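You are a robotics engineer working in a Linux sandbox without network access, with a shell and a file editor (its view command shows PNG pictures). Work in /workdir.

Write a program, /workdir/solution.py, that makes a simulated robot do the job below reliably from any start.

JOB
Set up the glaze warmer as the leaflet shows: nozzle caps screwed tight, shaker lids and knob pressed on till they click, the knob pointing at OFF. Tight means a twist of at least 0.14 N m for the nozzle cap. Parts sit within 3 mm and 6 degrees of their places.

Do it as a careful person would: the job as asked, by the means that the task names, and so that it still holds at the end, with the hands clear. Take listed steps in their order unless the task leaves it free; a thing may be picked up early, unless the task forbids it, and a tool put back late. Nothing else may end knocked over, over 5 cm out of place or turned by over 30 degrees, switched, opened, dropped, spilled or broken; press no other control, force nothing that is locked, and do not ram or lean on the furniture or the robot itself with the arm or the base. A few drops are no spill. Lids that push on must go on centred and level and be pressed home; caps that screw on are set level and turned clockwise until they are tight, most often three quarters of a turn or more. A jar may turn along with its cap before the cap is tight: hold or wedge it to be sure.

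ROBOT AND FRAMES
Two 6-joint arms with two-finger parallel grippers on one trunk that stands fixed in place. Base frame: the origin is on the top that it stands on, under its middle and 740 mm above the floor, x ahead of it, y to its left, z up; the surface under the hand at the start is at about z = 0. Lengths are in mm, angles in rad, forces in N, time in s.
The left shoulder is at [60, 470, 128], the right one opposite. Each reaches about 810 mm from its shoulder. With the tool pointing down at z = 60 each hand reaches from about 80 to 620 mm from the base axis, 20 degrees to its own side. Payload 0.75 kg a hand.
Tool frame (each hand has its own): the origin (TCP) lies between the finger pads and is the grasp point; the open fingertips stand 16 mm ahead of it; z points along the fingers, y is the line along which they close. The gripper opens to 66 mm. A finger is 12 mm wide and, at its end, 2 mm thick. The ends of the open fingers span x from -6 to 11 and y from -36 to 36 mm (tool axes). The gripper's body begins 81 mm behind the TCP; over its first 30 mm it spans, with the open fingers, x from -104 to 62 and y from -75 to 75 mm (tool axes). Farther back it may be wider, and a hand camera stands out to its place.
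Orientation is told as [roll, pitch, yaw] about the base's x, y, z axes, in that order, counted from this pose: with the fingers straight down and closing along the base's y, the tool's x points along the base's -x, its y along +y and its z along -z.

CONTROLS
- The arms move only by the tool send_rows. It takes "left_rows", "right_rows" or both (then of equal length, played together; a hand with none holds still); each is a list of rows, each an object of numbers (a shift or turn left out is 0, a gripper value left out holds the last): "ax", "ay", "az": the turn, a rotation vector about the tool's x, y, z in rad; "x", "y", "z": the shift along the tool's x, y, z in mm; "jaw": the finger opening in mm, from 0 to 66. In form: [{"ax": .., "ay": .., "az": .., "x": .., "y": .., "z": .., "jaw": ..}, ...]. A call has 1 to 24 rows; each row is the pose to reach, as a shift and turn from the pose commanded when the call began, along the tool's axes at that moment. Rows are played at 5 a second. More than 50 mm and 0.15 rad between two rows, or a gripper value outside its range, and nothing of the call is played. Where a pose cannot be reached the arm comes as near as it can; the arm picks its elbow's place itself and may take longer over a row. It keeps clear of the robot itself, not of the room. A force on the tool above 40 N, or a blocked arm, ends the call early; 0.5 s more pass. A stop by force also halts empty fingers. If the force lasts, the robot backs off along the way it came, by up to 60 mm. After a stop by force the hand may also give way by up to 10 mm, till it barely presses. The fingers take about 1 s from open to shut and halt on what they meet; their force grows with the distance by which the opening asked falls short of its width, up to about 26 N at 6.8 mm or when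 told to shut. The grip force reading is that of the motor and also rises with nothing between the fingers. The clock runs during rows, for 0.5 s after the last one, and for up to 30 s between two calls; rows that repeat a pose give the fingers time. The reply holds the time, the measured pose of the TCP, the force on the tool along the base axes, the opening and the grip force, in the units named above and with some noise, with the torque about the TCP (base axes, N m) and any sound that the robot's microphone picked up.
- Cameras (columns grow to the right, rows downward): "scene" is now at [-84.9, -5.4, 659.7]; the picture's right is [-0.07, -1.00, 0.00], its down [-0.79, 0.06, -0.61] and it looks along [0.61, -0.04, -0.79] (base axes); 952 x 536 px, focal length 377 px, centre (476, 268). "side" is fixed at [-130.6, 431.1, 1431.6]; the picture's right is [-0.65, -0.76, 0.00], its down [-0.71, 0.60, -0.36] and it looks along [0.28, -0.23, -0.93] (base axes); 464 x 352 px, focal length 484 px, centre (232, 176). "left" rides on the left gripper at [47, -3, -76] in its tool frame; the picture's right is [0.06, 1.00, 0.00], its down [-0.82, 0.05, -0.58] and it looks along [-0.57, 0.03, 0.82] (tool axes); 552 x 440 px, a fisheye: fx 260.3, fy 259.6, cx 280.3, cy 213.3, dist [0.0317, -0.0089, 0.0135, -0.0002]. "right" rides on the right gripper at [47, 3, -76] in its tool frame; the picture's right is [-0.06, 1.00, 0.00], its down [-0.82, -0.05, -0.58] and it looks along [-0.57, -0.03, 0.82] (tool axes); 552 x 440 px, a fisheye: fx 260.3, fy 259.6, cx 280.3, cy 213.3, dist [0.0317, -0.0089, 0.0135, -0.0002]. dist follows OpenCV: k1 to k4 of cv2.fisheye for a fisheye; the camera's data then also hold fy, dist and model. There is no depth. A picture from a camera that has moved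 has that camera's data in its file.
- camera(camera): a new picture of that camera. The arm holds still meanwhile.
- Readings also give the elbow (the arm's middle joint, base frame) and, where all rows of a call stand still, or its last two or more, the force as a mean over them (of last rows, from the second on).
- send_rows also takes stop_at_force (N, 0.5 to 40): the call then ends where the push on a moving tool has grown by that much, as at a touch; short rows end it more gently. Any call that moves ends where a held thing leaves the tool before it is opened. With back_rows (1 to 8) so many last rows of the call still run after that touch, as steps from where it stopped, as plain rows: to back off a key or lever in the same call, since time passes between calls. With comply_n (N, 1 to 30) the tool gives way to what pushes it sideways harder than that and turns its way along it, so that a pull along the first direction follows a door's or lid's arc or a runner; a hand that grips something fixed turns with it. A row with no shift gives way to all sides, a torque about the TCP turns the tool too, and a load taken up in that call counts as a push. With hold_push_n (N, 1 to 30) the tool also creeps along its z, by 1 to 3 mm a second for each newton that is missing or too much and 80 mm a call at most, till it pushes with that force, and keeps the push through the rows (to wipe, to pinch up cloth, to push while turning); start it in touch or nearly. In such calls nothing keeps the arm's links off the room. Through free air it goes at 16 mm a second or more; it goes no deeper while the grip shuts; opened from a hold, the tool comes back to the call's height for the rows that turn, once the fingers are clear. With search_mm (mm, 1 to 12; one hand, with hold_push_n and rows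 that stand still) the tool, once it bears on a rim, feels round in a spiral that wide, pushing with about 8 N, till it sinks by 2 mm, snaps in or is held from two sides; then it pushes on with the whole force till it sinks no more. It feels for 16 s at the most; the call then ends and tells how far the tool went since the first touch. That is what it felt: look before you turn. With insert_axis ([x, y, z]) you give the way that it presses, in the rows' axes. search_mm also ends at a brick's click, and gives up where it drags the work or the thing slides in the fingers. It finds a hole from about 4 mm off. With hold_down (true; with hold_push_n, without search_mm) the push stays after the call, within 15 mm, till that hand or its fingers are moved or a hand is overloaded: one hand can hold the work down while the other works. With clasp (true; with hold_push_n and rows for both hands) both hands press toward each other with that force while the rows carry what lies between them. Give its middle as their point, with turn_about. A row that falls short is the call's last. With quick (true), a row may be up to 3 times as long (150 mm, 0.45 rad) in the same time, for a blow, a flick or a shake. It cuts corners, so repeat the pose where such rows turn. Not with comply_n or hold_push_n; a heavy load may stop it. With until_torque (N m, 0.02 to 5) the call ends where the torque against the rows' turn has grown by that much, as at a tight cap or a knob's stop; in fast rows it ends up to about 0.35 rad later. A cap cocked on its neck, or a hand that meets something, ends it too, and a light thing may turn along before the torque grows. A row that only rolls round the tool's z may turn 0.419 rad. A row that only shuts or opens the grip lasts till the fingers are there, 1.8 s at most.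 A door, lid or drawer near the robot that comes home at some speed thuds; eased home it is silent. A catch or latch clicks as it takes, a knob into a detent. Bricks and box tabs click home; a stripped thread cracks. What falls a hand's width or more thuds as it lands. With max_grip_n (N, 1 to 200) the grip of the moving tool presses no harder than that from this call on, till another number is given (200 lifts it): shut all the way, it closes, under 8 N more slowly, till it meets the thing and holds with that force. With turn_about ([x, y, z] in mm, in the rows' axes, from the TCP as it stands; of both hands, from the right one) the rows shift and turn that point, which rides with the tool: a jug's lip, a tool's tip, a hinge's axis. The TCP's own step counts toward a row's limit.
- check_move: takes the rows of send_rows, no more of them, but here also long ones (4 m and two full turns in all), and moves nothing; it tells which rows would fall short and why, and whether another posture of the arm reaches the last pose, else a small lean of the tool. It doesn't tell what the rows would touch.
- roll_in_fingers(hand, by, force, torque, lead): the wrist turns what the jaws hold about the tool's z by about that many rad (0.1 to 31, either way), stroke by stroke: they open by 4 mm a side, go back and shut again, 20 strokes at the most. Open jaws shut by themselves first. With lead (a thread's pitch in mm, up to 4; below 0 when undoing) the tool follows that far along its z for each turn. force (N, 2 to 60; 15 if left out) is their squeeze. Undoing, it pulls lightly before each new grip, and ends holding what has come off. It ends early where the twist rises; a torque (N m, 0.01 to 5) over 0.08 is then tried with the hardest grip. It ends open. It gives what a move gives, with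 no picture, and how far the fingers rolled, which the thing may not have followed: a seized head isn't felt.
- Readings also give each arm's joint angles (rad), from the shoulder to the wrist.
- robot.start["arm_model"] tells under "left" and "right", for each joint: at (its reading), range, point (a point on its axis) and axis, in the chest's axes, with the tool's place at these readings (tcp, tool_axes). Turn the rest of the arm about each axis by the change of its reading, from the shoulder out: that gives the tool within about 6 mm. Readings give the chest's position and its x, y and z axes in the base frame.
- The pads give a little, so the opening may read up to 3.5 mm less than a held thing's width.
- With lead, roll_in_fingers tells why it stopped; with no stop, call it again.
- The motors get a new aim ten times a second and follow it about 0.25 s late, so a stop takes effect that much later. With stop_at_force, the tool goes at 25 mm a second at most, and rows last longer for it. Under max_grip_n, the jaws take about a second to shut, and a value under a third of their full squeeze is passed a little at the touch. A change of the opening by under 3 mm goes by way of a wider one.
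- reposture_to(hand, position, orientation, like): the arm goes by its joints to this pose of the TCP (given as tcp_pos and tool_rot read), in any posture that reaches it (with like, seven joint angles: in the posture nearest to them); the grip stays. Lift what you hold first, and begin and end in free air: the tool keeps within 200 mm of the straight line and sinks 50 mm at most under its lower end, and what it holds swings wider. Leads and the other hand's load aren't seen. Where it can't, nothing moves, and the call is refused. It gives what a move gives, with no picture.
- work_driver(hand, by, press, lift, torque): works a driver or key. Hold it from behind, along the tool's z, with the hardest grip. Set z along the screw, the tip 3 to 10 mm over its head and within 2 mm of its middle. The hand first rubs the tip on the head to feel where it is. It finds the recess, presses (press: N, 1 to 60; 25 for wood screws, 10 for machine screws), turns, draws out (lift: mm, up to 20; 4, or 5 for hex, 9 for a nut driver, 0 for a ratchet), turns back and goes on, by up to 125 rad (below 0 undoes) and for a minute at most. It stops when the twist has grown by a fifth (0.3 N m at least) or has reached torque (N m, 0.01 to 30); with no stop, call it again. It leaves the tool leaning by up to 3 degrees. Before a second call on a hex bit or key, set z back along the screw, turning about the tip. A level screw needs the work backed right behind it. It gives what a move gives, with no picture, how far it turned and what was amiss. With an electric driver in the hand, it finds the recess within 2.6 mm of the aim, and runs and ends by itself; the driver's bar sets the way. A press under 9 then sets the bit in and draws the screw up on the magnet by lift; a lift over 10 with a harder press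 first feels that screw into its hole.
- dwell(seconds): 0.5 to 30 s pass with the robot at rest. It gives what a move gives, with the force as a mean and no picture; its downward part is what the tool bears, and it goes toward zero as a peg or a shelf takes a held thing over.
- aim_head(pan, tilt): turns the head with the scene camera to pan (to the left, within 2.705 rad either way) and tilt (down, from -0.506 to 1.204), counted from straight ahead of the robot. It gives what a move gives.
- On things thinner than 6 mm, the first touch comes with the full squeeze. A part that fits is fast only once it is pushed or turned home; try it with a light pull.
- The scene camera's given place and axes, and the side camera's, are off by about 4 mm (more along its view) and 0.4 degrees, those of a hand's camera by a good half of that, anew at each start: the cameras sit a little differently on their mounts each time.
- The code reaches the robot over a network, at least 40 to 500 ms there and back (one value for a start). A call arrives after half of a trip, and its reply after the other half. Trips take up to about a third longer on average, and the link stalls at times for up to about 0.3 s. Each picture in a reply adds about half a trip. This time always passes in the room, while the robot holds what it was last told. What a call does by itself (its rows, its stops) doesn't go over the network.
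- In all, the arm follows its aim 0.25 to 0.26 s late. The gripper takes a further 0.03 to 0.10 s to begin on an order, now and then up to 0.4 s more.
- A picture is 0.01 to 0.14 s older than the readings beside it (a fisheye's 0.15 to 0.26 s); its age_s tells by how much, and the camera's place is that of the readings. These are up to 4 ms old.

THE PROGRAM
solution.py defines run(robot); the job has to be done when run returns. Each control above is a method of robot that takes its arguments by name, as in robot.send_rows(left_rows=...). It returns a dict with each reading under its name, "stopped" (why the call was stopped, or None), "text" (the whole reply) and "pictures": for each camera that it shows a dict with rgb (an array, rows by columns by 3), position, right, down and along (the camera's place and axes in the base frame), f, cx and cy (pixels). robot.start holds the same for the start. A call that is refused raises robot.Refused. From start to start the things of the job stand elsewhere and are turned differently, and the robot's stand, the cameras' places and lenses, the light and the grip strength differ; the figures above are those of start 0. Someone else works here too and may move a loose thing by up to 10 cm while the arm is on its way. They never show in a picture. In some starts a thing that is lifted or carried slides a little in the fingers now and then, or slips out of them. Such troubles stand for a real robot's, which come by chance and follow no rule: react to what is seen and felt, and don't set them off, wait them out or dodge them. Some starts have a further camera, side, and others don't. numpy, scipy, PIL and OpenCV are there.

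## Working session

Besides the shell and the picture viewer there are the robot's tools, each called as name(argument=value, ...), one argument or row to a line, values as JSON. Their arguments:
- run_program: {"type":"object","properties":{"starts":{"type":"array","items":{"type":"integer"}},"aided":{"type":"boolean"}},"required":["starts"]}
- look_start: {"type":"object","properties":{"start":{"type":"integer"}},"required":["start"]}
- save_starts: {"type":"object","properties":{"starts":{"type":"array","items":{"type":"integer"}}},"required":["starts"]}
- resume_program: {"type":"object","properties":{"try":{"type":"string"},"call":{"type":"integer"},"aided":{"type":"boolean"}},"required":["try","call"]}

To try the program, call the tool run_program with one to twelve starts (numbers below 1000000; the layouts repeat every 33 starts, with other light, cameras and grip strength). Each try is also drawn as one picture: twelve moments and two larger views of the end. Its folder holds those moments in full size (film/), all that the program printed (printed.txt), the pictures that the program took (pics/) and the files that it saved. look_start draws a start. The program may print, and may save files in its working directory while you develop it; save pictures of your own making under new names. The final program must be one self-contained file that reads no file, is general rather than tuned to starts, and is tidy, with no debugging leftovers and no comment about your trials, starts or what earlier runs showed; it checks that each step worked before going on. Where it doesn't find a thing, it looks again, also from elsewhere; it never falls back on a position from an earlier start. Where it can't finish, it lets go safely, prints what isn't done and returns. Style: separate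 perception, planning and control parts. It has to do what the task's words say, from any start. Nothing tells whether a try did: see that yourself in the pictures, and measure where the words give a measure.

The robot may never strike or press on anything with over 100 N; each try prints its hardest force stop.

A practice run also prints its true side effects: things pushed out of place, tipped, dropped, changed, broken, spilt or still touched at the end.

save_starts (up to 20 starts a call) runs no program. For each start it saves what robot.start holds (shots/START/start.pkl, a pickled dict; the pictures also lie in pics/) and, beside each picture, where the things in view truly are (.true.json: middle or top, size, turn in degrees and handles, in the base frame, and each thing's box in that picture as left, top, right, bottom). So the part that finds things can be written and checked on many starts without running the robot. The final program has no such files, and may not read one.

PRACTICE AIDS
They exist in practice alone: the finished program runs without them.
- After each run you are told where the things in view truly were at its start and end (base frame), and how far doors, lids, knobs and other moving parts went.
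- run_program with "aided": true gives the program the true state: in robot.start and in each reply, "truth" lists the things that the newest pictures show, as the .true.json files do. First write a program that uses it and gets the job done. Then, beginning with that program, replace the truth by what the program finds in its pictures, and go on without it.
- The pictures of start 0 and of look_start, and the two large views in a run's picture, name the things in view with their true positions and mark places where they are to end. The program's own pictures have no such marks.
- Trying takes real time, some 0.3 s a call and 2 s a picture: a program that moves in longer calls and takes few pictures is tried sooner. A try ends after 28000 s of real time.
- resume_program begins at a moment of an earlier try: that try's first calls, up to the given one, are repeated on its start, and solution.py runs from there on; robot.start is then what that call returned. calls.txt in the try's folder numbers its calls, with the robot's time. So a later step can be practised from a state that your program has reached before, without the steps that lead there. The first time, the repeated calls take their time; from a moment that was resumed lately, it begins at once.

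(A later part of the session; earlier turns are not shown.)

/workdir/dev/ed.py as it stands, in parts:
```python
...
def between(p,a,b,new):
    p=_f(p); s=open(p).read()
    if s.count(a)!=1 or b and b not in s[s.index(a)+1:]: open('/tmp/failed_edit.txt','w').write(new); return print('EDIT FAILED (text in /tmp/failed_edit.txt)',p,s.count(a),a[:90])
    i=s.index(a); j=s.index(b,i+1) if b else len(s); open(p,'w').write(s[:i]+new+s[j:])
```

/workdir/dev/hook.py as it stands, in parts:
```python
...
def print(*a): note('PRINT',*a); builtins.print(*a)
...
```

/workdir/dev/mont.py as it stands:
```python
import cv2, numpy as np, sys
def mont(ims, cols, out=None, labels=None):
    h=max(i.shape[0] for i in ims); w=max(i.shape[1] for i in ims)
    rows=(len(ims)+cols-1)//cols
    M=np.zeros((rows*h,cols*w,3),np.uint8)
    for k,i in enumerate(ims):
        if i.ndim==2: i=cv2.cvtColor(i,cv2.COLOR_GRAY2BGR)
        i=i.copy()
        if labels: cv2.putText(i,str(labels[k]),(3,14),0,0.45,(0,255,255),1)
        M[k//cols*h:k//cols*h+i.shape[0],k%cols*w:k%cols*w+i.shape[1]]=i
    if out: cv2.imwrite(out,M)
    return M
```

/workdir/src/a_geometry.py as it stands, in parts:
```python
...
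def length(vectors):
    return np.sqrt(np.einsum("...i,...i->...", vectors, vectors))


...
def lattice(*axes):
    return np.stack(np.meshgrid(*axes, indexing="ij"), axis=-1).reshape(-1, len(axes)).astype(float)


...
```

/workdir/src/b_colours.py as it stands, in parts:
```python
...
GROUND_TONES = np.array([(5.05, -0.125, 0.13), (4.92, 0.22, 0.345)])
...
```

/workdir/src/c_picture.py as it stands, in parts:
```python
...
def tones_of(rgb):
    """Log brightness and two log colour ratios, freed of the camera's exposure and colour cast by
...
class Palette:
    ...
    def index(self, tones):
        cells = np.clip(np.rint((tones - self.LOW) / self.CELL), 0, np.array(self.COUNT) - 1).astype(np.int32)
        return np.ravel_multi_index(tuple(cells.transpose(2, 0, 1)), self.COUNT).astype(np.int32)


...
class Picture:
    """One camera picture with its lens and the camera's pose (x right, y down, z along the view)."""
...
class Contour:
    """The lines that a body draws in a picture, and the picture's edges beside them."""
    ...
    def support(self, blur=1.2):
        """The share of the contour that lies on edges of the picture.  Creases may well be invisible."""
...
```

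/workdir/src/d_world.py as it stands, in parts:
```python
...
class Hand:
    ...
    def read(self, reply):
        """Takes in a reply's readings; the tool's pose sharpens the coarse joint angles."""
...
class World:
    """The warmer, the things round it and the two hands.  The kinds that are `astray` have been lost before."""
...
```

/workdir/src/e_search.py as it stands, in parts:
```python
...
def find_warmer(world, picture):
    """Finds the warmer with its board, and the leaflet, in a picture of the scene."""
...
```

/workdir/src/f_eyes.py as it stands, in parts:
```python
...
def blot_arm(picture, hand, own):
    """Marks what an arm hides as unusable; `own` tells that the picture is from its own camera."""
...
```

```bash
cd /workdir; ls runs/022_start146/pics; grep -n "def find_warmer" -B32 -A48 src/e_search.py; cat src/b_colours.py | cut -c1-160 | head -60
```

```text
000_left.json
000_left.png
000_right.json
000_right.png
000_scene.json
000_scene.png
000_side.json
000_side.png
008_scene.json
008_scene.png
010_scene.json
010_scene.png
012_scene.json
012_scene.png
014_scene.json
014_scene.png
016_scene.json
016_scene.png
018_scene.json
018_scene.png
293-    def rescored(self, sighting):
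294-        thing = sighting.thing
295-        weight, score, _ = sum(view.weigh(thing.kind, thing.pose[None], 2)[:, 0] for view in self.views)
296-        return Sighting(thing, score, score / (weight + 20), sighting.support)
297-
298-    def is_free(self, thing):
299-        """Whether no known thing takes up the same room."""
300-        return all(box_distance(carry(inverse(a.pose) @ b.pose, b.kind.outside), box).min() > -6
301-                   for other in self.world.standing() if not other.seated
302-                   for a, b in ((thing, other), (other, thing)) for box in a.kind.bounds)
303-
304-    def find(self, parts, standard, near, within):
305-        """Gives missing parts the poses that explain the pictures best, the clearest first."""
306-        waiting = [part for part in parts if not part.known]
307-        kinds = [part.kind for part in waiting]
308-        rivals = [sighting for kind in dict.fromkeys(kinds)
309-                  for sighting in self.sightings(kind, kinds.count(kind) + 3, near, within)]
310-        while True:
311-            rivals = [rival for rival in rivals
312-                      if rival.reaches(standard) and rival.thing.kind in kinds and self.is_free(rival.thing)]
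313-            if not rivals:
314-                return
315-            best = max(rivals, key=lambda rival: rival.merit)
316-            part = waiting.pop(kinds.index(best.thing.kind))
317-            kinds.remove(part.kind)
318-            part.pose, part.known, part.support = best.thing.pose, True, best.support
319-            part.doubt = 2 * best.thing.doubt + spread([0, 0, 1 * DEG], [1, 1, 0])
320-            for view in self.views:
321-                view.account_for([part])
322-            rivals = [self.rescored(rival) for rival in rivals if rival is not best]
323-
324-
325:def find_warmer(world, picture):
326-    """Finds the warmer with its board, and the leaflet, in a picture of the scene."""
327-    view = Evidence(picture, [world.robot], TABLE)
328-    wood = np.flatnonzero((view.odds(WOOD)[::2, ::2].ravel() > 2) & (view.rays[:, 2] < -0.5))
329-    if len(wood) < 500:
330-        return False
331-    middle = np.median(picture.eye - view.rays[wood] * picture.eye[2] / view.rays[wood, 2:], axis=0)
332-    draws = np.r_[middle[0] - 50, middle[1], 0] + RANDOM.normal(size=(1500, 3)) * [40, 90, 0.15]
333-    for width in (1, 0.5, 0.25, 0.12, 0):
334-        poses = pose(about(2, draws[:, 2]), draws * [1, 1, 0])
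335-        best = np.argsort(-view.weigh(WARMER, poses, 0)[1])[:10]
336-        draws = np.repeat(draws[best], 20, axis=0) + width * RANDOM.normal(size=(200, 3)) * [12, 12, 0.03]
337-    warmer = world.warmer
338-    warmer.pose, warmer.doubt = poses[best[0]], spread([1e-4, 1e-4, 0.015], [10, 10, 0.01])
339-    arm = lever(picture.eye - warmer.pose[:3, 3])
340-    twist = best_twist(picture, [warmer], [], arm @ warmer.doubt @ arm.T)
341-    warmer.pose = picture.pose @ inverse(twisted(picture.pose, twist)) @ warmer.pose
342-    fit([(picture, warmer)], [picture, warmer], [], (4, 3, 2, 1.4, 1))
343-    warmer.pose = pose(about(2, heading(warmer.pose[:3, 0])), warmer.pose[:3, 3] * [1, 1, 0])
344-    warmer.doubt = spread(1e-4, 1e-2)
345-    warmer.known = Contour(picture, warmer).support() > 0.3
346-    if warmer.known:
347-        find_leaflet(world, picture)
348-    return warmer.known
349-
350-
351-def find_leaflet(world, picture):
352-    leaflet, directions = world.leaflet, edge_directions(picture, 2)[0]
353-    leaflet.pose, leaflet.known = world.warmer.pose @ LEAFLET_POSE, True
354-    contour = Contour(picture, leaflet, [world.warmer], 100)
355-    poses = twisted(leaflet.pose, RANDOM.normal(size=(4000, 6)) * [0, 0, 0.03, 10, 30, 0])
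356-    scores = sample(directions, picture.project(carry(poses, contour.points))) * doubled(contour.normals)
357-    leaflet.pose, leaflet.doubt = poses[scores.sum((1, 2)).argmax()], spread([1e-4, 1e-4, 0.02], [6, 6, 0.01])
358-    fit([(picture, leaflet)], [leaflet], [world.warmer], (3, 2, 1.2))


# ======================================================================================
# Models: colours, parts, warmer and robot
# ======================================================================================

TABLE, WOOD, CREAM, WHITE, STEEL, BLACK, BROWN, PINK, GREEN, RED, YELLOW, BLUE, PAN, UNKNOWN = range(14)
GROUND_TONES = np.array([(5.05, -0.125, 0.13), (4.92, 0.22, 0.345)])

# Each material is a mix of tones: material, share, three means and three deviations (see tones_of).
COLOURS = [
    (TABLE, 0.87, 5.10, -0.118, 0.124, 0.12, 0.014, 0.014),
    (TABLE, 0.13, 4.79, -0.126, 0.143, 0.17, 0.020, 0.017),
    (WOOD, 0.52, 5.00, 0.205, 0.334, 0.15, 0.017, 0.032),
    (WOOD, 0.35, 4.87, 0.234, 0.371, 0.15, 0.019, 0.027),
    (WOOD, 0.13, 4.59, 0.237, 0.349, 0.21, 0.020, 0.031),
    (CREAM, 0.45, 5.29, 0.035, 0.108, 0.19, 0.015, 0.025),
    (CREAM, 0.38, 4.93, 0.054, 0.164, 0.21, 0.016, 0.026),
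    (CREAM, 0.17, 4.78, 0.116, 0.226, 0.16, 0.021, 0.021),
    (WHITE, 0.45, 5.38, 0.019, 0.057, 0.12, 0.016, 0.021),
    (WHITE, 0.38, 5.13, 0.034, 0.092, 0.16, 0.018, 0.021),
    (WHITE, 0.17, 4.84, 0.069, 0.154, 0.17, 0.043, 0.032),
    (STEEL, 0.48, 5.00, 0.010, 0.048, 0.19, 0.012, 0.021),
    (STEEL, 0.26, 5.44, 0.004, 0.007, 0.15, 0.013, 0.021),
    (STEEL, 0.12, 4.89, 0.036, 0.086, 0.18, 0.021, 0.023),
    (STEEL, 0.09, 4.61, 0.215, 0.328, 0.17, 0.025, 0.042),
    (STEEL, 0.05, 4.77, 0.120, 0.174, 0.17, 0.030, 0.040),
    (STEEL, 0.10, 4.80, -0.030, 0.090, 0.22, 0.030, 0.030),
    (BLACK, 0.54, 4.03, -0.008, 0.006, 0.21, 0.017, 0.028),
    (BLACK, 0.40, 4.63, 0.004, 0.002, 0.37, 0.014, 0.018),
    (BLACK, 0.07, 3.90, 0.080, 0.129, 0.38, 0.036, 0.064),
    (BROWN, 0.53, 3.86, 0.379, 0.448, 0.19, 0.034, 0.032),
    (BROWN, 0.26, 4.09, 0.182, 0.201, 0.22, 0.087, 0.053),
    (BROWN, 0.21, 4.18, 0.300, 0.412, 0.25, 0.025, 0.037),
    (PINK, 0.46, 4.89, 0.540, -0.096, 0.14, 0.070, 0.027),
    (PINK, 0.28, 4.77, 0.345, 0.039, 0.24, 0.110, 0.053),
    (PINK, 0.26, 4.67, 0.592, 0.004, 0.15, 0.039, 0.052),
    (GREEN, 0.46, 4.62, -0.264, 0.438, 0.17, 0.049, 0.096),
    (GREEN, 0.37, 4.53, -0.388, 0.685, 0.16, 0.027, 0.084),
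    (GREEN, 0.16, 4.45, -0.216, 0.785, 0.14, 0.084, 0.083),
    (RED, 0.39, 4.24, 0.736, 0.139, 0.18, 0.142, 0.029),
    (RED, 0.33, 4.17, 0.656, 0.351, 0.17, 0.093, 0.035),
    (RED, 0.28, 4.67, 0.677, 0.072, 0.16, 0.086, 0.019),
    (YELLOW, 0.51, 4.80, 0.167, 0.797, 0.18, 0.024, 0.129),
    (YELLOW, 0.49, 4.39, 0.228, 0.858, 0.17, 0.038, 0.138),
    (BLUE, 0.36, 4.56, -0.331, -0.248, 0.33, 0.039, 0.025),
    (BLUE, 0.35, 4.54, -0.442, -0.300, 0.22, 0.043, 0.023),
    (BLUE, 0.28, 4.33, -0.223, -0.146, 0.26, 0.062, 0.058),
    (PAN, 0.45, 4.49, 0.023, 0.056, 0.24, 0.023, 0.025),
    (PAN, 0.23, 4.60, -0.006, 0.118, 0.15, 0.068, 0.030),
    (PAN, 0.13, 4.41, 0.212, 0.313, 0.19, 0.020, 0.035),
    (PAN, 0.12, 4.47, 0.136, 0.206, 0.17, 0.031, 0.036),
    (PAN, 0.08, 5.20, 0.009, 0.010, 0.36, 0.013, 0.026),
]
```

```bash
cd /workdir && cp $(ls runs/022_start146/pics/*scene.png | sed -n 2p) v/a.png; sed -n 1,110p src/c_picture.py
```

```text
# ======================================================================================
# Perception: pictures, and fitting poses to their edges
# ======================================================================================

def sample(image, pixels):
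    """The image's values at pixel positions of shape (n, m, 2), interpolated."""
    return cv2.remap(image, pixels.astype(np.float32), None, cv2.INTER_LINEAR, borderMode=cv2.BORDER_REPLICATE)


def nearest(image, pixels):
    """The image's values at the pixels nearest to these positions."""
    return image[np.clip(pixels[..., 1] + 0.5, 0, image.shape[0] - 1).astype(np.int32),
                 np.clip(pixels[..., 0] + 0.5, 0, image.shape[1] - 1).astype(np.int32)]


def disc(radius):
    return cv2.getStructuringElement(cv2.MORPH_ELLIPSE, (2 * int(radius) + 1,) * 2)


def tones_of(rgb):
    """Log brightness and two log colour ratios, freed of the camera's exposure and colour cast by
    means of the table top and the board."""
    logs = np.log(cv2.GaussianBlur(rgb.astype(np.float32), (0, 0), 0.55) + 12)
    tones = np.dstack([logs.mean(2), logs[..., 0] - logs[..., 1], logs[..., 1] - logs[..., 2]])
    offsets = np.vstack([tones[::4, ::4].reshape(-1, 3) - known for known in GROUND_TONES])
    offsets = offsets[abs(offsets[:, 0]) < 0.7]
    cast_ = np.zeros(3)
    for width in (0.04, 0.04, 0.03, 0.03, 0.025, 0.025, 0.025):
        weights = np.exp(-0.5 * (length(offsets[:, 1:] - cast_[1:]) / width) ** 2)
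        cast_ = weights @ offsets / (weights.sum() + 20)
    return tones - cast_.astype(np.float32)


class Palette:
    """How likely each colour is for each material, tabulated over a grid of tones."""
    LOW, CELL, COUNT = np.array([2.6, -0.9, -0.7]), np.array([0.1, 0.02, 0.025]), (36, 105, 92)

    def __init__(self):
        tones = (self.LOW + self.CELL * lattice(*map(range, self.COUNT))).astype(np.float32)
        density = np.full((len(tones), UNKNOWN + 1), 0.1, np.float32)
        for material, share, *numbers in COLOURS:
            mean, deviation = np.float32(numbers[:3]), np.float32(numbers[3:])
            distance = (((tones - mean) / deviation) ** 2).sum(1)
            density[:, material] += share / (15 * deviation.prod()) * (1 + distance / 8) ** -5.5
        density[:, UNKNOWN] = density.max(1)
        self.log = np.log(density)
        self.plausible = np.minimum(1, 3 * np.sqrt(density / density[:, UNKNOWN:]))

    def index(self, tones):
        cells = np.clip(np.rint((tones - self.LOW) / self.CELL), 0, np.array(self.COUNT) - 1).astype(np.int32)
        return np.ravel_multi_index(tuple(cells.transpose(2, 0, 1)), self.COUNT).astype(np.int32)


PALETTE = Palette()
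CAMERA_DOUBT = spread(0.5 * DEG, 5)


def camera_pose(data):
    u, _, v = np.linalg.svd(np.array([data["right"], data["down"], data["along"]]).T)
    return pose(u @ v, data["position"])


class Picture:
    """One camera picture with its lens and the camera's pose (x right, y down, z along the view)."""

    def __init__(self, data):
        self.rgb = np.asarray(data["rgb"])
        self.size = np.array(self.rgb.shape[1::-1])
        self.focal = np.float32([data["f"], data.get("fy", data["f"])])
        self.lens = np.float32(data["dist"]) if data.get("model") == "fisheye" else None
        self.middle = np.float32([data["cx"], data["cy"]]) - (0.5 if self.lens is None else 0)
        self.pose = camera_pose(data)
        self.doubt = CAMERA_DOUBT
        self.valid = np.ones(self.rgb.shape[:2], bool)
        if self.lens is not None:
            rows, columns = np.indices(self.valid.shape)
            self.valid = np.hypot(columns - self.middle[0], rows - self.middle[1]) < FISHEYE_CIRCLE
        self.colours = PALETTE.index(tones_of(self.rgb))
        red, green, blue = self.rgb.astype(np.float32).transpose(2, 0, 1)
        self.contrast = np.dstack([(red + green + blue) / 3 + 30, 2 * (red - green), 1.5 * ((red + green) / 2 - blue)])

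    @property
    def eye(self):
        return self.pose[:3, 3]

    def _bend(self, angle):
        square = angle * angle
        k1, k2, k3, k4 = self.lens
        return angle * (1 + square * (k1 + square * (k2 + square * (k3 + square * k4))))

    def project(self, points):
        return self.image_of((points - self.eye) @ self.pose[:3, :3])

    def image_of(self, local):
        if self.lens is None:
            scale = 1 / np.maximum(local[..., 2], 1e-3)
        else:
            radius = np.maximum(np.hypot(local[..., 0], local[..., 1]), 1e-9)
            scale = self._bend(np.arctan2(radius, local[..., 2])) / radius
        return local[..., :2] * scale[..., None] * self.focal + self.middle

    def rays(self, pixels):
        flat = (pixels - self.middle) / self.focal
        radius = np.maximum(length(flat), 1e-9)
        if self.lens is None:
            angle = np.arctan(radius)
        else:
            angle = target = np.minimum(radius, 1.6)
```

View /workdir/v/a.png

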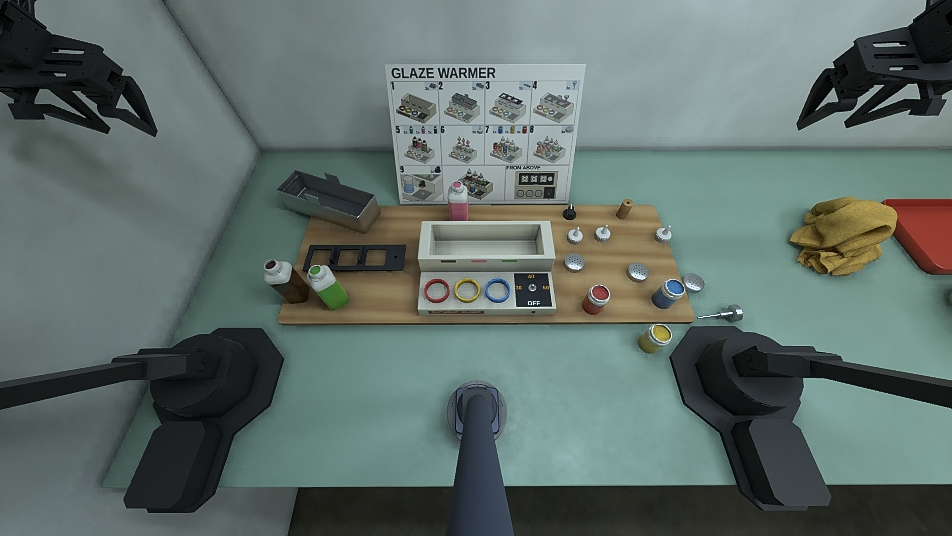

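```bash
cd /workdir && cat > dev/casts.py <<'EOF'
import sys; sys.path.insert(0,'/workdir/dev')
from lib import *
np.set_printoptions(precision=3)
def raw(rgb):
    logs=np.log(cv2.GaussianBlur(rgb.astype(np.float32),(0,0),.55)+12); return np.dstack([logs.mean(2),logs[...,0]-logs[...,1],logs[...,1]-logs[...,2]])
def rd(f): return cv2.imread(f)[...,::-1].copy()
EOF
cat > /tmp/c1.py <<'EOF'
exec(open('/workdir/dev/casts.py').read())
import re
seen={}
for d in sorted(glob.glob('/workdir/runs/0[12]*_start*')):
    k=int(d.split('start')[1]); fs=sorted(glob.glob(d+'/pics/*scene.png'))
    if len(fs)>1: seen[k]=fs[1]
rows=[]
for k,f in sorted(seen.items()):
    rgb=rd(f); t=raw(rgb); est=(t-tones_of(rgb))[0,0]; true=np.median(np.r_[t[380:470,320:430].reshape(-1,3),t[380:470,530:640].reshape(-1,3)],0)-GROUND_TONES[0]
    wall=np.median(t[20:100,620:760].reshape(-1,3),0)-true
    rows.append([k,*est,*true,*wall])
rows=np.array(rows); print(len(rows)); print(rows[np.argsort(-length(rows[:,5:7]))][:14]); print(rows[:,1:].mean(0),rows[:,1:].std(0),sep='\n'); print(np.corrcoef(rows[:,5],rows[:,6]))
EOF
python3 /tmp/c1.py; grep -n "tones_of\|\.colours\|Picture(" src/*.py
```

```text
103
[[ 146.      -0.147    0.022   -0.127   -0.039   -0.105   -0.096    5.184    0.004    0.09 ]
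 [1009.       0.3     -0.047   -0.035    0.504    0.038   -0.126    5.081   -0.039    0.127]
 [1010.      -0.03    -0.075   -0.05     0.098   -0.069   -0.067    5.106   -0.012    0.096]
 [1007.      -0.096   -0.055   -0.066    0.034   -0.048   -0.081    5.133   -0.005    0.09 ]
 [  50.       0.051   -0.052   -0.06     0.168   -0.048   -0.077    5.132    0.002    0.09 ]
 [  67.      -0.052   -0.033   -0.072   -0.043   -0.026   -0.084    5.228   -0.004    0.088]
 [ 126.      -0.073   -0.034   -0.066    0.025   -0.029   -0.081    5.155   -0.003    0.093]
 [  58.      -0.053    0.032    0.083   -0.049    0.04     0.073    5.23    -0.007    0.078]
 [  13.      -0.044   -0.025   -0.062    0.087   -0.018   -0.078    5.118   -0.009    0.093]
 [1008.      -0.027    0.011   -0.063    0.005    0.018   -0.075    5.207   -0.007    0.087]
 [  72.       0.075    0.05     0.062    0.117    0.059    0.05     5.245   -0.008    0.083]
 [  29.      -0.111   -0.045   -0.05     0.007   -0.039   -0.066    5.079   -0.015    0.097]
 [  49.       0.031    0.047    0.066    0.043    0.054    0.055    5.249   -0.011    0.081]
 [  21.       0.089   -0.022   -0.055    0.203   -0.015   -0.071    5.138   -0.005    0.095]]
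[ 0.012 -0.002  0.     0.115  0.004 -0.016  5.13  -0.009  0.091]
[0.085 0.027 0.035 0.091 0.028 0.035 0.04  0.006 0.006]
[[1.    0.686]
 [0.686 1.   ]]
src/b_colours.py:10:# Each material is a mix of tones: material, share, three means and three deviations (see tones_of).
src/c_picture.py:22:def tones_of(rgb):
src/c_picture.py:80:        self.colours = PALETTE.index(tones_of(self.rgb))
src/c_picture.py:173:        colours = nearest(self.picture.colours, across)
src/e_search.py:109:            self.expected[zone] = np.maximum(self.expected[zone], PALETTE.log[self.picture.colours[zone], material])
src/e_search.py:113:        return np.clip(PALETTE.log[self.picture.colours, material] - self.expected, -3, 3) * self.picture.valid
src/e_search.py:132:        odds = PALETTE.log[picture.colours[row, column], aspects.materials[numbers]] - self.expected[row, column]
src/e_search.py:145:        odds = PALETTE.log[nearest(self.picture.colours, beyond), contour.body.kind.colour] \
src/f_eyes.py:80:        return Picture(self.call("camera", camera=camera)["pictures"][camera])
```

```bash
cd /workdir && python3 - <<'EOF'
import sys; sys.path.insert(0,'dev')
from ed import *
between('c_','def tones_of(rgb):','class Palette:','''def rough_cast(offsets):
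    """The colour cast under which the table top and the board both show best, from the pixels' offsets to each."""
    steps = np.linspace(-0.2, 0.2, 21)
    casts = lattice([0], steps, steps)
    counts = [cv2.GaussianBlur(np.histogram2d(*offset[:, 1:].T, np.r_[steps - 0.01, 0.21])[0], (0, 0), 1).ravel()
              for offset in offsets]
    return casts[(np.log(np.add(counts, 1)).sum(0) - 0.5 * (length(casts) / 0.1) ** 2).argmax()]


def tones_of(rgb):
    """Log brightness and two log colour ratios, freed of the camera's exposure and colour cast by
    means of the table top and the board."""
    logs = np.log(cv2.GaussianBlur(rgb.astype(np.float32), (0, 0), 0.55) + 12)
    tones = np.dstack([logs.mean(2), logs[..., 0] - logs[..., 1], logs[..., 1] - logs[..., 2]])
    pixels = tones[::4, ::4].reshape(-1, 3)
    offsets = [pixels[abs(pixels[:, 0] - known[0]) < 0.7] - known for known in GROUND_TONES]
    cast_, offsets = rough_cast(offsets), np.vstack(offsets)
    for width in (0.04, 0.04, 0.03, 0.03, 0.025, 0.025, 0.025):
        weights = np.exp(-0.5 * (length(offsets[:, 1:] - cast_[1:]) / width) ** 2)
        cast_ = weights @ offsets / (weights.sum() + 20)
    return tones - cast_.astype(np.float32)


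''')
EOF
cat > /tmp/c2.py <<'EOF'
exec(open('/workdir/dev/casts.py').read())
new=tones_of; s=open('/tmp/src_018/c_picture.py').read(); exec(s[s.index('def tones_of'):s.index('class Palette')]); old=tones_of
rng=np.random.default_rng(0); out=[]; diff=[]
for d in sorted(glob.glob('/workdir/runs/01[6789]_start*'))+['/workdir/runs/022_start146']:
    for cam in ('left','right','scene'):
        fs=sorted(glob.glob(d+f'/pics/*{cam}.png')); fs=[fs[i] for i in rng.permutation(len(fs))[:14 if cam!='scene' else 2]]; es=[]
        for f in fs:
            rgb=rd(f); t=raw(rgb)[0,0]; a,b=t-old(rgb)[0,0],t-new(rgb)[0,0]; es.append(b)
            if length((a-b)[1:])>.008: diff.append((f[14:],a,b))
        med=np.median(es,0); diff=[x if len(x)==4 else (*x,med) for x in diff]
        for f,b in list(zip(fs,es))[:5]:
            ang=rng.uniform(0,6.28); c=.14*np.array([np.cos(ang),np.sin(ang)]); g=np.exp([c[0]-b[1],0,b[2]-c[1]]); g/=g.max()
            r2=np.clip((rd(f)+12.)*g-12+rng.random((1,552 if cam!='scene' else 952,3)),0,255).astype('u1'); t=raw(r2)[0,0]
            out.append([cam=='scene',length((t-old(r2)[0,0])[1:]-c),length((t-new(r2)[0,0])[1:]-c)])
out=np.array(out); print('changed',len(diff)); [print(*x) for x in diff[:25]]
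for sc in (0,1): o=out[out[:,0]==sc]; print('scene' if sc else 'hand',len(o),'wrong old/new',(o[:,1:]>.03).mean(0))
EOF
time python3 /tmp/c2.py
```

```text
changed 11
018_start1007/pics/161_right.png [-0.104  0.052 -0.122] [-0.042 -0.1   -0.067] [ 0.066 -0.101 -0.088]
018_start1007/pics/799_right.png [-0.001  0.057 -0.112] [ 0.096 -0.103 -0.093] [ 0.066 -0.101 -0.088]
018_start1007/pics/813_right.png [-0.126  0.034 -0.13 ] [-0.07  -0.104 -0.086] [ 0.066 -0.101 -0.088]
018_start1007/pics/164_right.png [ 0.063  0.044 -0.133] [ 0.091 -0.104 -0.074] [ 0.066 -0.101 -0.088]
018_start1007/pics/647_right.png [ 0.026  0.044 -0.138] [ 0.067 -0.1   -0.094] [ 0.066 -0.101 -0.088]
018_start1007/pics/801_right.png [ 0.024  0.057 -0.111] [ 0.097 -0.101 -0.092] [ 0.066 -0.101 -0.088]
018_start1007/pics/708_right.png [-0.148  0.031 -0.127] [-0.043 -0.106 -0.088] [ 0.066 -0.101 -0.088]
019_start1020/pics/035_left.png [-0.056  0.001  0.017] [-0.355  0.013  0.088] [-0.104  0.02   0.082]
019_start1023/pics/035_left.png [-0.044  0.031  0.051] [-0.08   0.03   0.064] [0.044 0.04  0.058]
022_start146/pics/008_scene.png [-0.147  0.022 -0.127] [-0.121 -0.108 -0.081] [-0.137 -0.109 -0.081]
022_start146/pics/012_scene.png [-0.124  0.025 -0.127] [-0.153 -0.109 -0.081] [-0.137 -0.109 -0.081]
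hand 482 wrong old/new [0.438 0.002]
scene 98 wrong old/new [0.337 0.   ]
real	2m20.015s
user	1m55.575s
sys	0m1.179s
```

save_starts(
  starts=[2000,2001,2002,2003,2004,2005,2006,2007,2008,2009,2010,2011,2012,2013,2014,2015,2016,2017,2018,2019],
)

```text
shots/2000: start.pkl, pics/000_scene.true.json, pics/000_right.true.json, pics/000_left.true.json, pics/000_side.true.json
shots/2001: start.pkl, pics/000_scene.true.json, pics/000_right.true.json, pics/000_left.true.json, pics/000_side.true.json
shots/2002: start.pkl, pics/000_scene.true.json, pics/000_right.true.json, pics/000_left.true.json, pics/000_side.true.json
shots/2003: start.pkl, pics/000_scene.true.json, pics/000_right.true.json, pics/000_left.true.json, pics/000_side.true.json
shots/2004: start.pkl, pics/000_scene.true.json, pics/000_right.true.json, pics/000_left.true.json, pics/000_side.true.json
shots/2005: start.pkl, pics/000_scene.true.json, pics/000_right.true.json, pics/000_left.true.json, pics/000_side.true.json
shots/2006: start.pkl, pics/000_scene.true.json, pics/000_right.true.json, pics/000_left.true.json, pics/000_side.true.json
shots/2007: start.pkl, pics/000_scene.true.json, pics/000_right.true.json, pics/000_left.true.json, pics/000_side.true.json
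shots/2008: start.pkl, pics/000_scene.true.json, pics/000_right.true.json, pics/000_left.true.json, pics/000_side.true.json
shots/2009: start.pkl, pics/000_scene.true.json, pics/000_right.true.json, pics/000_left.true.json, pics/000_side.true.json
shots/2010: start.pkl, pics/000_scene.true.json, pics/000_right.true.json, pics/000_left.true.json, pics/000_side.true.json
shots/2011: start.pkl, pics/000_scene.true.json, pics/000_right.true.json, pics/000_left.true.json, pics/000_side.true.json
shots/2012: start.pkl, pics/000_scene.true.json, pics/000_right.true.json, pics/000_left.true.json, pics/000_side.true.json
shots/2013: start.pkl, pics/000_scene.true.json, pics/000_right.true.json, pics/000_left.true.json, pics/000_side.true.json
shots/2014: start.pkl, pics/000_scene.true.json, pics/000_right.true.json, pics/000_left.true.json, pics/000_side.true.json
shots/2015: start.pkl, pics/000_scene.true.json, pics/000_right.true.json, pics/000_left.true.json, pics/000_side.true.json
shots/2016: start.pkl, pics/000_scene.true.json, pics/000_right.true.json, pics/000_left.true.json, pics/000_side.true.json
shots/2017: start.pkl, pics/000_scene.true.json, pics/000_right.true.json, pics/000_left.true.json, pics/000_side.true.json
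shots/2018: start.pkl, pics/000_scene.true.json, pics/000_right.true.json, pics/000_left.true.json, pics/000_side.true.json
shots/2019: start.pkl, pics/000_scene.true.json, pics/000_right.true.json, pics/000_left.true.json, pics/000_side.true.json
```

save_starts(
  starts=[2020,2021,2022,2023,2024,2025,2026,2027,2028,2029,2030,2031,2032,2033,2034,2035,2036,2037,2038,2039],
)

```text
shots/2020: start.pkl, pics/000_scene.true.json, pics/000_right.true.json, pics/000_left.true.json, pics/000_side.true.json
shots/2021: start.pkl, pics/000_scene.true.json, pics/000_right.true.json, pics/000_left.true.json, pics/000_side.true.json
shots/2022: start.pkl, pics/000_scene.true.json, pics/000_right.true.json, pics/000_left.true.json, pics/000_side.true.json
shots/2023: start.pkl, pics/000_scene.true.json, pics/000_right.true.json, pics/000_left.true.json, pics/000_side.true.json
shots/2024: start.pkl, pics/000_scene.true.json, pics/000_right.true.json, pics/000_left.true.json, pics/000_side.true.json
shots/2025: start.pkl, pics/000_scene.true.json, pics/000_right.true.json, pics/000_left.true.json, pics/000_side.true.json
shots/2026: start.pkl, pics/000_scene.true.json, pics/000_right.true.json, pics/000_left.true.json, pics/000_side.true.json
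shots/2027: start.pkl, pics/000_scene.true.json, pics/000_right.true.json, pics/000_left.true.json, pics/000_side.true.json
shots/2028: start.pkl, pics/000_scene.true.json, pics/000_right.true.json, pics/000_left.true.json, pics/000_side.true.json
shots/2029: start.pkl, pics/000_scene.true.json, pics/000_right.true.json, pics/000_left.true.json, pics/000_side.true.json
shots/2030: start.pkl, pics/000_scene.true.json, pics/000_right.true.json, pics/000_left.true.json, pics/000_side.true.json
shots/2031: start.pkl, pics/000_scene.true.json, pics/000_right.true.json, pics/000_left.true.json, pics/000_side.true.json
shots/2032: start.pkl, pics/000_scene.true.json, pics/000_right.true.json, pics/000_left.true.json, pics/000_side.true.json
shots/2033: start.pkl, pics/000_scene.true.json, pics/000_right.true.json, pics/000_left.true.json, pics/000_side.true.json
shots/2034: start.pkl, pics/000_scene.true.json, pics/000_right.true.json, pics/000_left.true.json, pics/000_side.true.json
shots/2035: start.pkl, pics/000_scene.true.json, pics/000_right.true.json, pics/000_left.true.json, pics/000_side.true.json
shots/2036: start.pkl, pics/000_scene.true.json, pics/000_right.true.json, pics/000_left.true.json, pics/000_side.true.json
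shots/2037: start.pkl, pics/000_scene.true.json, pics/000_right.true.json, pics/000_left.true.json, pics/000_side.true.json
shots/2038: start.pkl, pics/000_scene.true.json, pics/000_right.true.json, pics/000_left.true.json, pics/000_side.true.json
shots/2039: start.pkl, pics/000_scene.true.json, pics/000_right.true.json, pics/000_left.true.json, pics/000_side.true.json
```

save_starts(
  starts=[2040,2041,2042,2043,2044,2045,2046,2047,2048,2049,2050,2051,2052,2053,2054,2055,2056,2057,2058,2059],
)

```text
shots/2040: start.pkl, pics/000_scene.true.json, pics/000_right.true.json, pics/000_left.true.json, pics/000_side.true.json
shots/2041: start.pkl, pics/000_scene.true.json, pics/000_right.true.json, pics/000_left.true.json, pics/000_side.true.json
shots/2042: start.pkl, pics/000_scene.true.json, pics/000_right.true.json, pics/000_left.true.json, pics/000_side.true.json
shots/2043: start.pkl, pics/000_scene.true.json, pics/000_right.true.json, pics/000_left.true.json, pics/000_side.true.json
shots/2044: start.pkl, pics/000_scene.true.json, pics/000_right.true.json, pics/000_left.true.json, pics/000_side.true.json
shots/2045: start.pkl, pics/000_scene.true.json, pics/000_right.true.json, pics/000_left.true.json, pics/000_side.true.json
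shots/2046: start.pkl, pics/000_scene.true.json, pics/000_right.true.json, pics/000_left.true.json, pics/000_side.true.json
shots/2047: start.pkl, pics/000_scene.true.json, pics/000_right.true.json, pics/000_left.true.json, pics/000_side.true.json
shots/2048: start.pkl, pics/000_scene.true.json, pics/000_right.true.json, pics/000_left.true.json, pics/000_side.true.json
shots/2049: start.pkl, pics/000_scene.true.json, pics/000_right.true.json, pics/000_left.true.json, pics/000_side.true.json
shots/2050: start.pkl, pics/000_scene.true.json, pics/000_right.true.json, pics/000_left.true.json, pics/000_side.true.json
shots/2051: start.pkl, pics/000_scene.true.json, pics/000_right.true.json, pics/000_left.true.json, pics/000_side.true.json
shots/2052: start.pkl, pics/000_scene.true.json, pics/000_right.true.json, pics/000_left.true.json, pics/000_side.true.json
shots/2053: start.pkl, pics/000_scene.true.json, pics/000_right.true.json, pics/000_left.true.json, pics/000_side.true.json
shots/2054: start.pkl, pics/000_scene.true.json, pics/000_right.true.json, pics/000_left.true.json, pics/000_side.true.json
shots/2055: start.pkl, pics/000_scene.true.json, pics/000_right.true.json, pics/000_left.true.json, pics/000_side.true.json
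shots/2056: start.pkl, pics/000_scene.true.json, pics/000_right.true.json, pics/000_left.true.json, pics/000_side.true.json
shots/2057: start.pkl, pics/000_scene.true.json, pics/000_right.true.json, pics/000_left.true.json, pics/000_side.true.json
shots/2058: start.pkl, pics/000_scene.true.json, pics/000_right.true.json, pics/000_left.true.json, pics/000_side.true.json
shots/2059: start.pkl, pics/000_scene.true.json, pics/000_right.true.json, pics/000_left.true.json, pics/000_side.true.json
```

save_starts(
  starts=[2060,2061,2062,2063,2064,2065,2066,2067,2068,2069,2070,2071,2072,2073,2074,2075,2076,2077,2078,2079],
)

```text
shots/2060: start.pkl, pics/000_scene.true.json, pics/000_right.true.json, pics/000_left.true.json, pics/000_side.true.json
shots/2061: start.pkl, pics/000_scene.true.json, pics/000_right.true.json, pics/000_left.true.json, pics/000_side.true.json
shots/2062: start.pkl, pics/000_scene.true.json, pics/000_right.true.json, pics/000_left.true.json, pics/000_side.true.json
shots/2063: start.pkl, pics/000_scene.true.json, pics/000_right.true.json, pics/000_left.true.json, pics/000_side.true.json
shots/2064: start.pkl, pics/000_scene.true.json, pics/000_right.true.json, pics/000_left.true.json, pics/000_side.true.json
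shots/2065: start.pkl, pics/000_scene.true.json, pics/000_right.true.json, pics/000_left.true.json, pics/000_side.true.json
shots/2066: start.pkl, pics/000_scene.true.json, pics/000_right.true.json, pics/000_left.true.json, pics/000_side.true.json
shots/2067: start.pkl, pics/000_scene.true.json, pics/000_right.true.json, pics/000_left.true.json, pics/000_side.true.json
shots/2068: start.pkl, pics/000_scene.true.json, pics/000_right.true.json, pics/000_left.true.json, pics/000_side.true.json
shots/2069: start.pkl, pics/000_scene.true.json, pics/000_right.true.json, pics/000_left.true.json, pics/000_side.true.json
shots/2070: start.pkl, pics/000_scene.true.json, pics/000_right.true.json, pics/000_left.true.json, pics/000_side.true.json
shots/2071: start.pkl, pics/000_scene.true.json, pics/000_right.true.json, pics/000_left.true.json, pics/000_side.true.json
shots/2072: start.pkl, pics/000_scene.true.json, pics/000_right.true.json, pics/000_left.true.json, pics/000_side.true.json
shots/2073: start.pkl, pics/000_scene.true.json, pics/000_right.true.json, pics/000_left.true.json, pics/000_side.true.json
shots/2074: start.pkl, pics/000_scene.true.json, pics/000_right.true.json, pics/000_left.true.json, pics/000_side.true.json
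shots/2075: start.pkl, pics/000_scene.true.json, pics/000_right.true.json, pics/000_left.true.json, pics/000_side.true.json
shots/2076: start.pkl, pics/000_scene.true.json, pics/000_right.true.json, pics/000_left.true.json, pics/000_side.true.json
shots/2077: start.pkl, pics/000_scene.true.json, pics/000_right.true.json, pics/000_left.true.json, pics/000_side.true.json
shots/2078: start.pkl, pics/000_scene.true.json, pics/000_right.true.json, pics/000_left.true.json, pics/000_side.true.json
shots/2079: start.pkl, pics/000_scene.true.json, pics/000_right.true.json, pics/000_left.true.json, pics/000_side.true.json
```

save_starts(
  starts=[2080,2081,2082,2083,2084,2085,2086,2087,2088,2089,2090,2091,2092,2093,2094,2095,2096,2097,2098,2099],
)

```text
shots/2080: start.pkl, pics/000_scene.true.json, pics/000_right.true.json, pics/000_left.true.json, pics/000_side.true.json
shots/2081: start.pkl, pics/000_scene.true.json, pics/000_right.true.json, pics/000_left.true.json, pics/000_side.true.json
shots/2082: start.pkl, pics/000_scene.true.json, pics/000_right.true.json, pics/000_left.true.json, pics/000_side.true.json
shots/2083: start.pkl, pics/000_scene.true.json, pics/000_right.true.json, pics/000_left.true.json, pics/000_side.true.json
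shots/2084: start.pkl, pics/000_scene.true.json, pics/000_right.true.json, pics/000_left.true.json, pics/000_side.true.json
shots/2085: start.pkl, pics/000_scene.true.json, pics/000_right.true.json, pics/000_left.true.json, pics/000_side.true.json
shots/2086: start.pkl, pics/000_scene.true.json, pics/000_right.true.json, pics/000_left.true.json, pics/000_side.true.json
shots/2087: start.pkl, pics/000_scene.true.json, pics/000_right.true.json, pics/000_left.true.json, pics/000_side.true.json
shots/2088: start.pkl, pics/000_scene.true.json, pics/000_right.true.json, pics/000_left.true.json, pics/000_side.true.json
shots/2089: start.pkl, pics/000_scene.true.json, pics/000_right.true.json, pics/000_left.true.json, pics/000_side.true.json
shots/2090: start.pkl, pics/000_scene.true.json, pics/000_right.true.json, pics/000_left.true.json, pics/000_side.true.json
shots/2091: start.pkl, pics/000_scene.true.json, pics/000_right.true.json, pics/000_left.true.json, pics/000_side.true.json
shots/2092: start.pkl, pics/000_scene.true.json, pics/000_right.true.json, pics/000_left.true.json, pics/000_side.true.json
shots/2093: start.pkl, pics/000_scene.true.json, pics/000_right.true.json, pics/000_left.true.json, pics/000_side.true.json
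shots/2094: start.pkl, pics/000_scene.true.json, pics/000_right.true.json, pics/000_left.true.json, pics/000_side.true.json
shots/2095: start.pkl, pics/000_scene.true.json, pics/000_right.true.json, pics/000_left.true.json, pics/000_side.true.json
shots/2096: start.pkl, pics/000_scene.true.json, pics/000_right.true.json, pics/000_left.true.json, pics/000_side.true.json
shots/2097: start.pkl, pics/000_scene.true.json, pics/000_right.true.json, pics/000_left.true.json, pics/000_side.true.json
shots/2098: start.pkl, pics/000_scene.true.json, pics/000_right.true.json, pics/000_left.true.json, pics/000_side.true.json
shots/2099: start.pkl, pics/000_scene.true.json, pics/000_right.true.json, pics/000_left.true.json, pics/000_side.true.json
```

```bash
cd /workdir; cat > dev/extremes.py <<'EOF'
exec(open('/workdir/dev/casts.py').read())
rows=[]; fw=[]
for k in range(2000,2100):
    st=pickle.load(open(f'/workdir/shots/{k}/start.pkl','rb'))
    for c,cam in enumerate(('scene','left','right')):
        rgb=np.asarray(st['pictures'][cam]['rgb']); e=(raw(rgb)-tones_of(rgb))[0,0]; g=rgb.astype('f4').mean(2)[40:330,100:450] if c else rgb.astype('f4').mean(2)
        noise=np.median(abs(g-cv2.GaussianBlur(g,(0,0),1.5))[g>70]); gr=lambda x:np.hypot(cv2.Sobel(x,5,1,0),cv2.Sobel(x,5,0,1))
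        sharp=np.percentile(gr(g),99.5)/np.percentile(gr(cv2.GaussianBlur(g,(0,0),1.5)),99.5)
        rows.append([k,c,*e,noise,sharp,(rgb.max(2)>250).mean()])
    W=World(st); p=Picture(st['pictures']['scene'])
    for h in W.hands: blot_arm(p,h,False)
    ok=find_warmer(W,p); fw.append([k,ok,Contour(p,W.warmer).support() if ok else 0])
rows=np.array(rows); fw=np.array(fw); print('warmer',fw[:,1].mean(),fw[np.argsort(fw[:,2])[:5]].tolist())
print(rows[:,2:].mean(0),rows[:,2:].std(0))
for name,key in (('dark',rows[:,2]),('bright',-rows[:,2]),('cast',-length(rows[:,3:5])),('noise',-rows[:,5]),('blur',rows[:,6]+9*(rows[:,1]==0)),('clipped',-rows[:,7])):
    print(name,[(int(r[0]),int(r[0])%33,int(r[1]),round(float(v),3)) for r,v in zip(rows[np.argsort(key)[:5]],np.sort(key))])
EOF
time python3 dev/extremes.py
```

```text
warmer 1.0 [[2046.0, 1.0, 0.8537219034629838], [2041.0, 1.0, 0.8567538286562768], [2021.0, 1.0, 0.8601128314734348], [2023.0, 1.0, 0.8605965618225565], [2013.0, 1.0, 0.8609382809929628]]
[-0.004 -0.007  0.002  0.996  1.964  0.007] [0.116 0.034 0.034 0.351 0.3   0.017]
dark [(2049, 3, 1, -0.353), (2001, 21, 1, -0.324), (2038, 25, 1, -0.315), (2032, 19, 1, -0.27), (2046, 0, 1, -0.268)]
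bright [(2088, 9, 2, -0.271), (2061, 15, 2, -0.258), (2084, 5, 2, -0.251), (2002, 22, 2, -0.242), (2073, 27, 2, -0.227)]
cast [(2020, 7, 1, -0.187), (2075, 29, 0, -0.182), (2004, 24, 1, -0.177), (2053, 7, 0, -0.14), (2056, 10, 0, -0.138)]
noise [(2073, 27, 1, -2.222), (2043, 30, 1, -1.985), (2002, 22, 1, -1.746), (2062, 16, 1, -1.744), (2044, 31, 1, -1.737)]
blur [(2086, 7, 1, 1.367), (2001, 21, 1, 1.393), (2038, 25, 1, 1.432), (2006, 26, 2, 1.454), (2096, 17, 1, 1.458)]
clipped [(2071, 25, 1, -0.108), (2095, 16, 1, -0.1), (2084, 5, 2, -0.1), (2073, 27, 1, -0.091), (2035, 22, 1, -0.087)]
real	1m40.072s
user	1m51.704s
sys	0m1.772s
```

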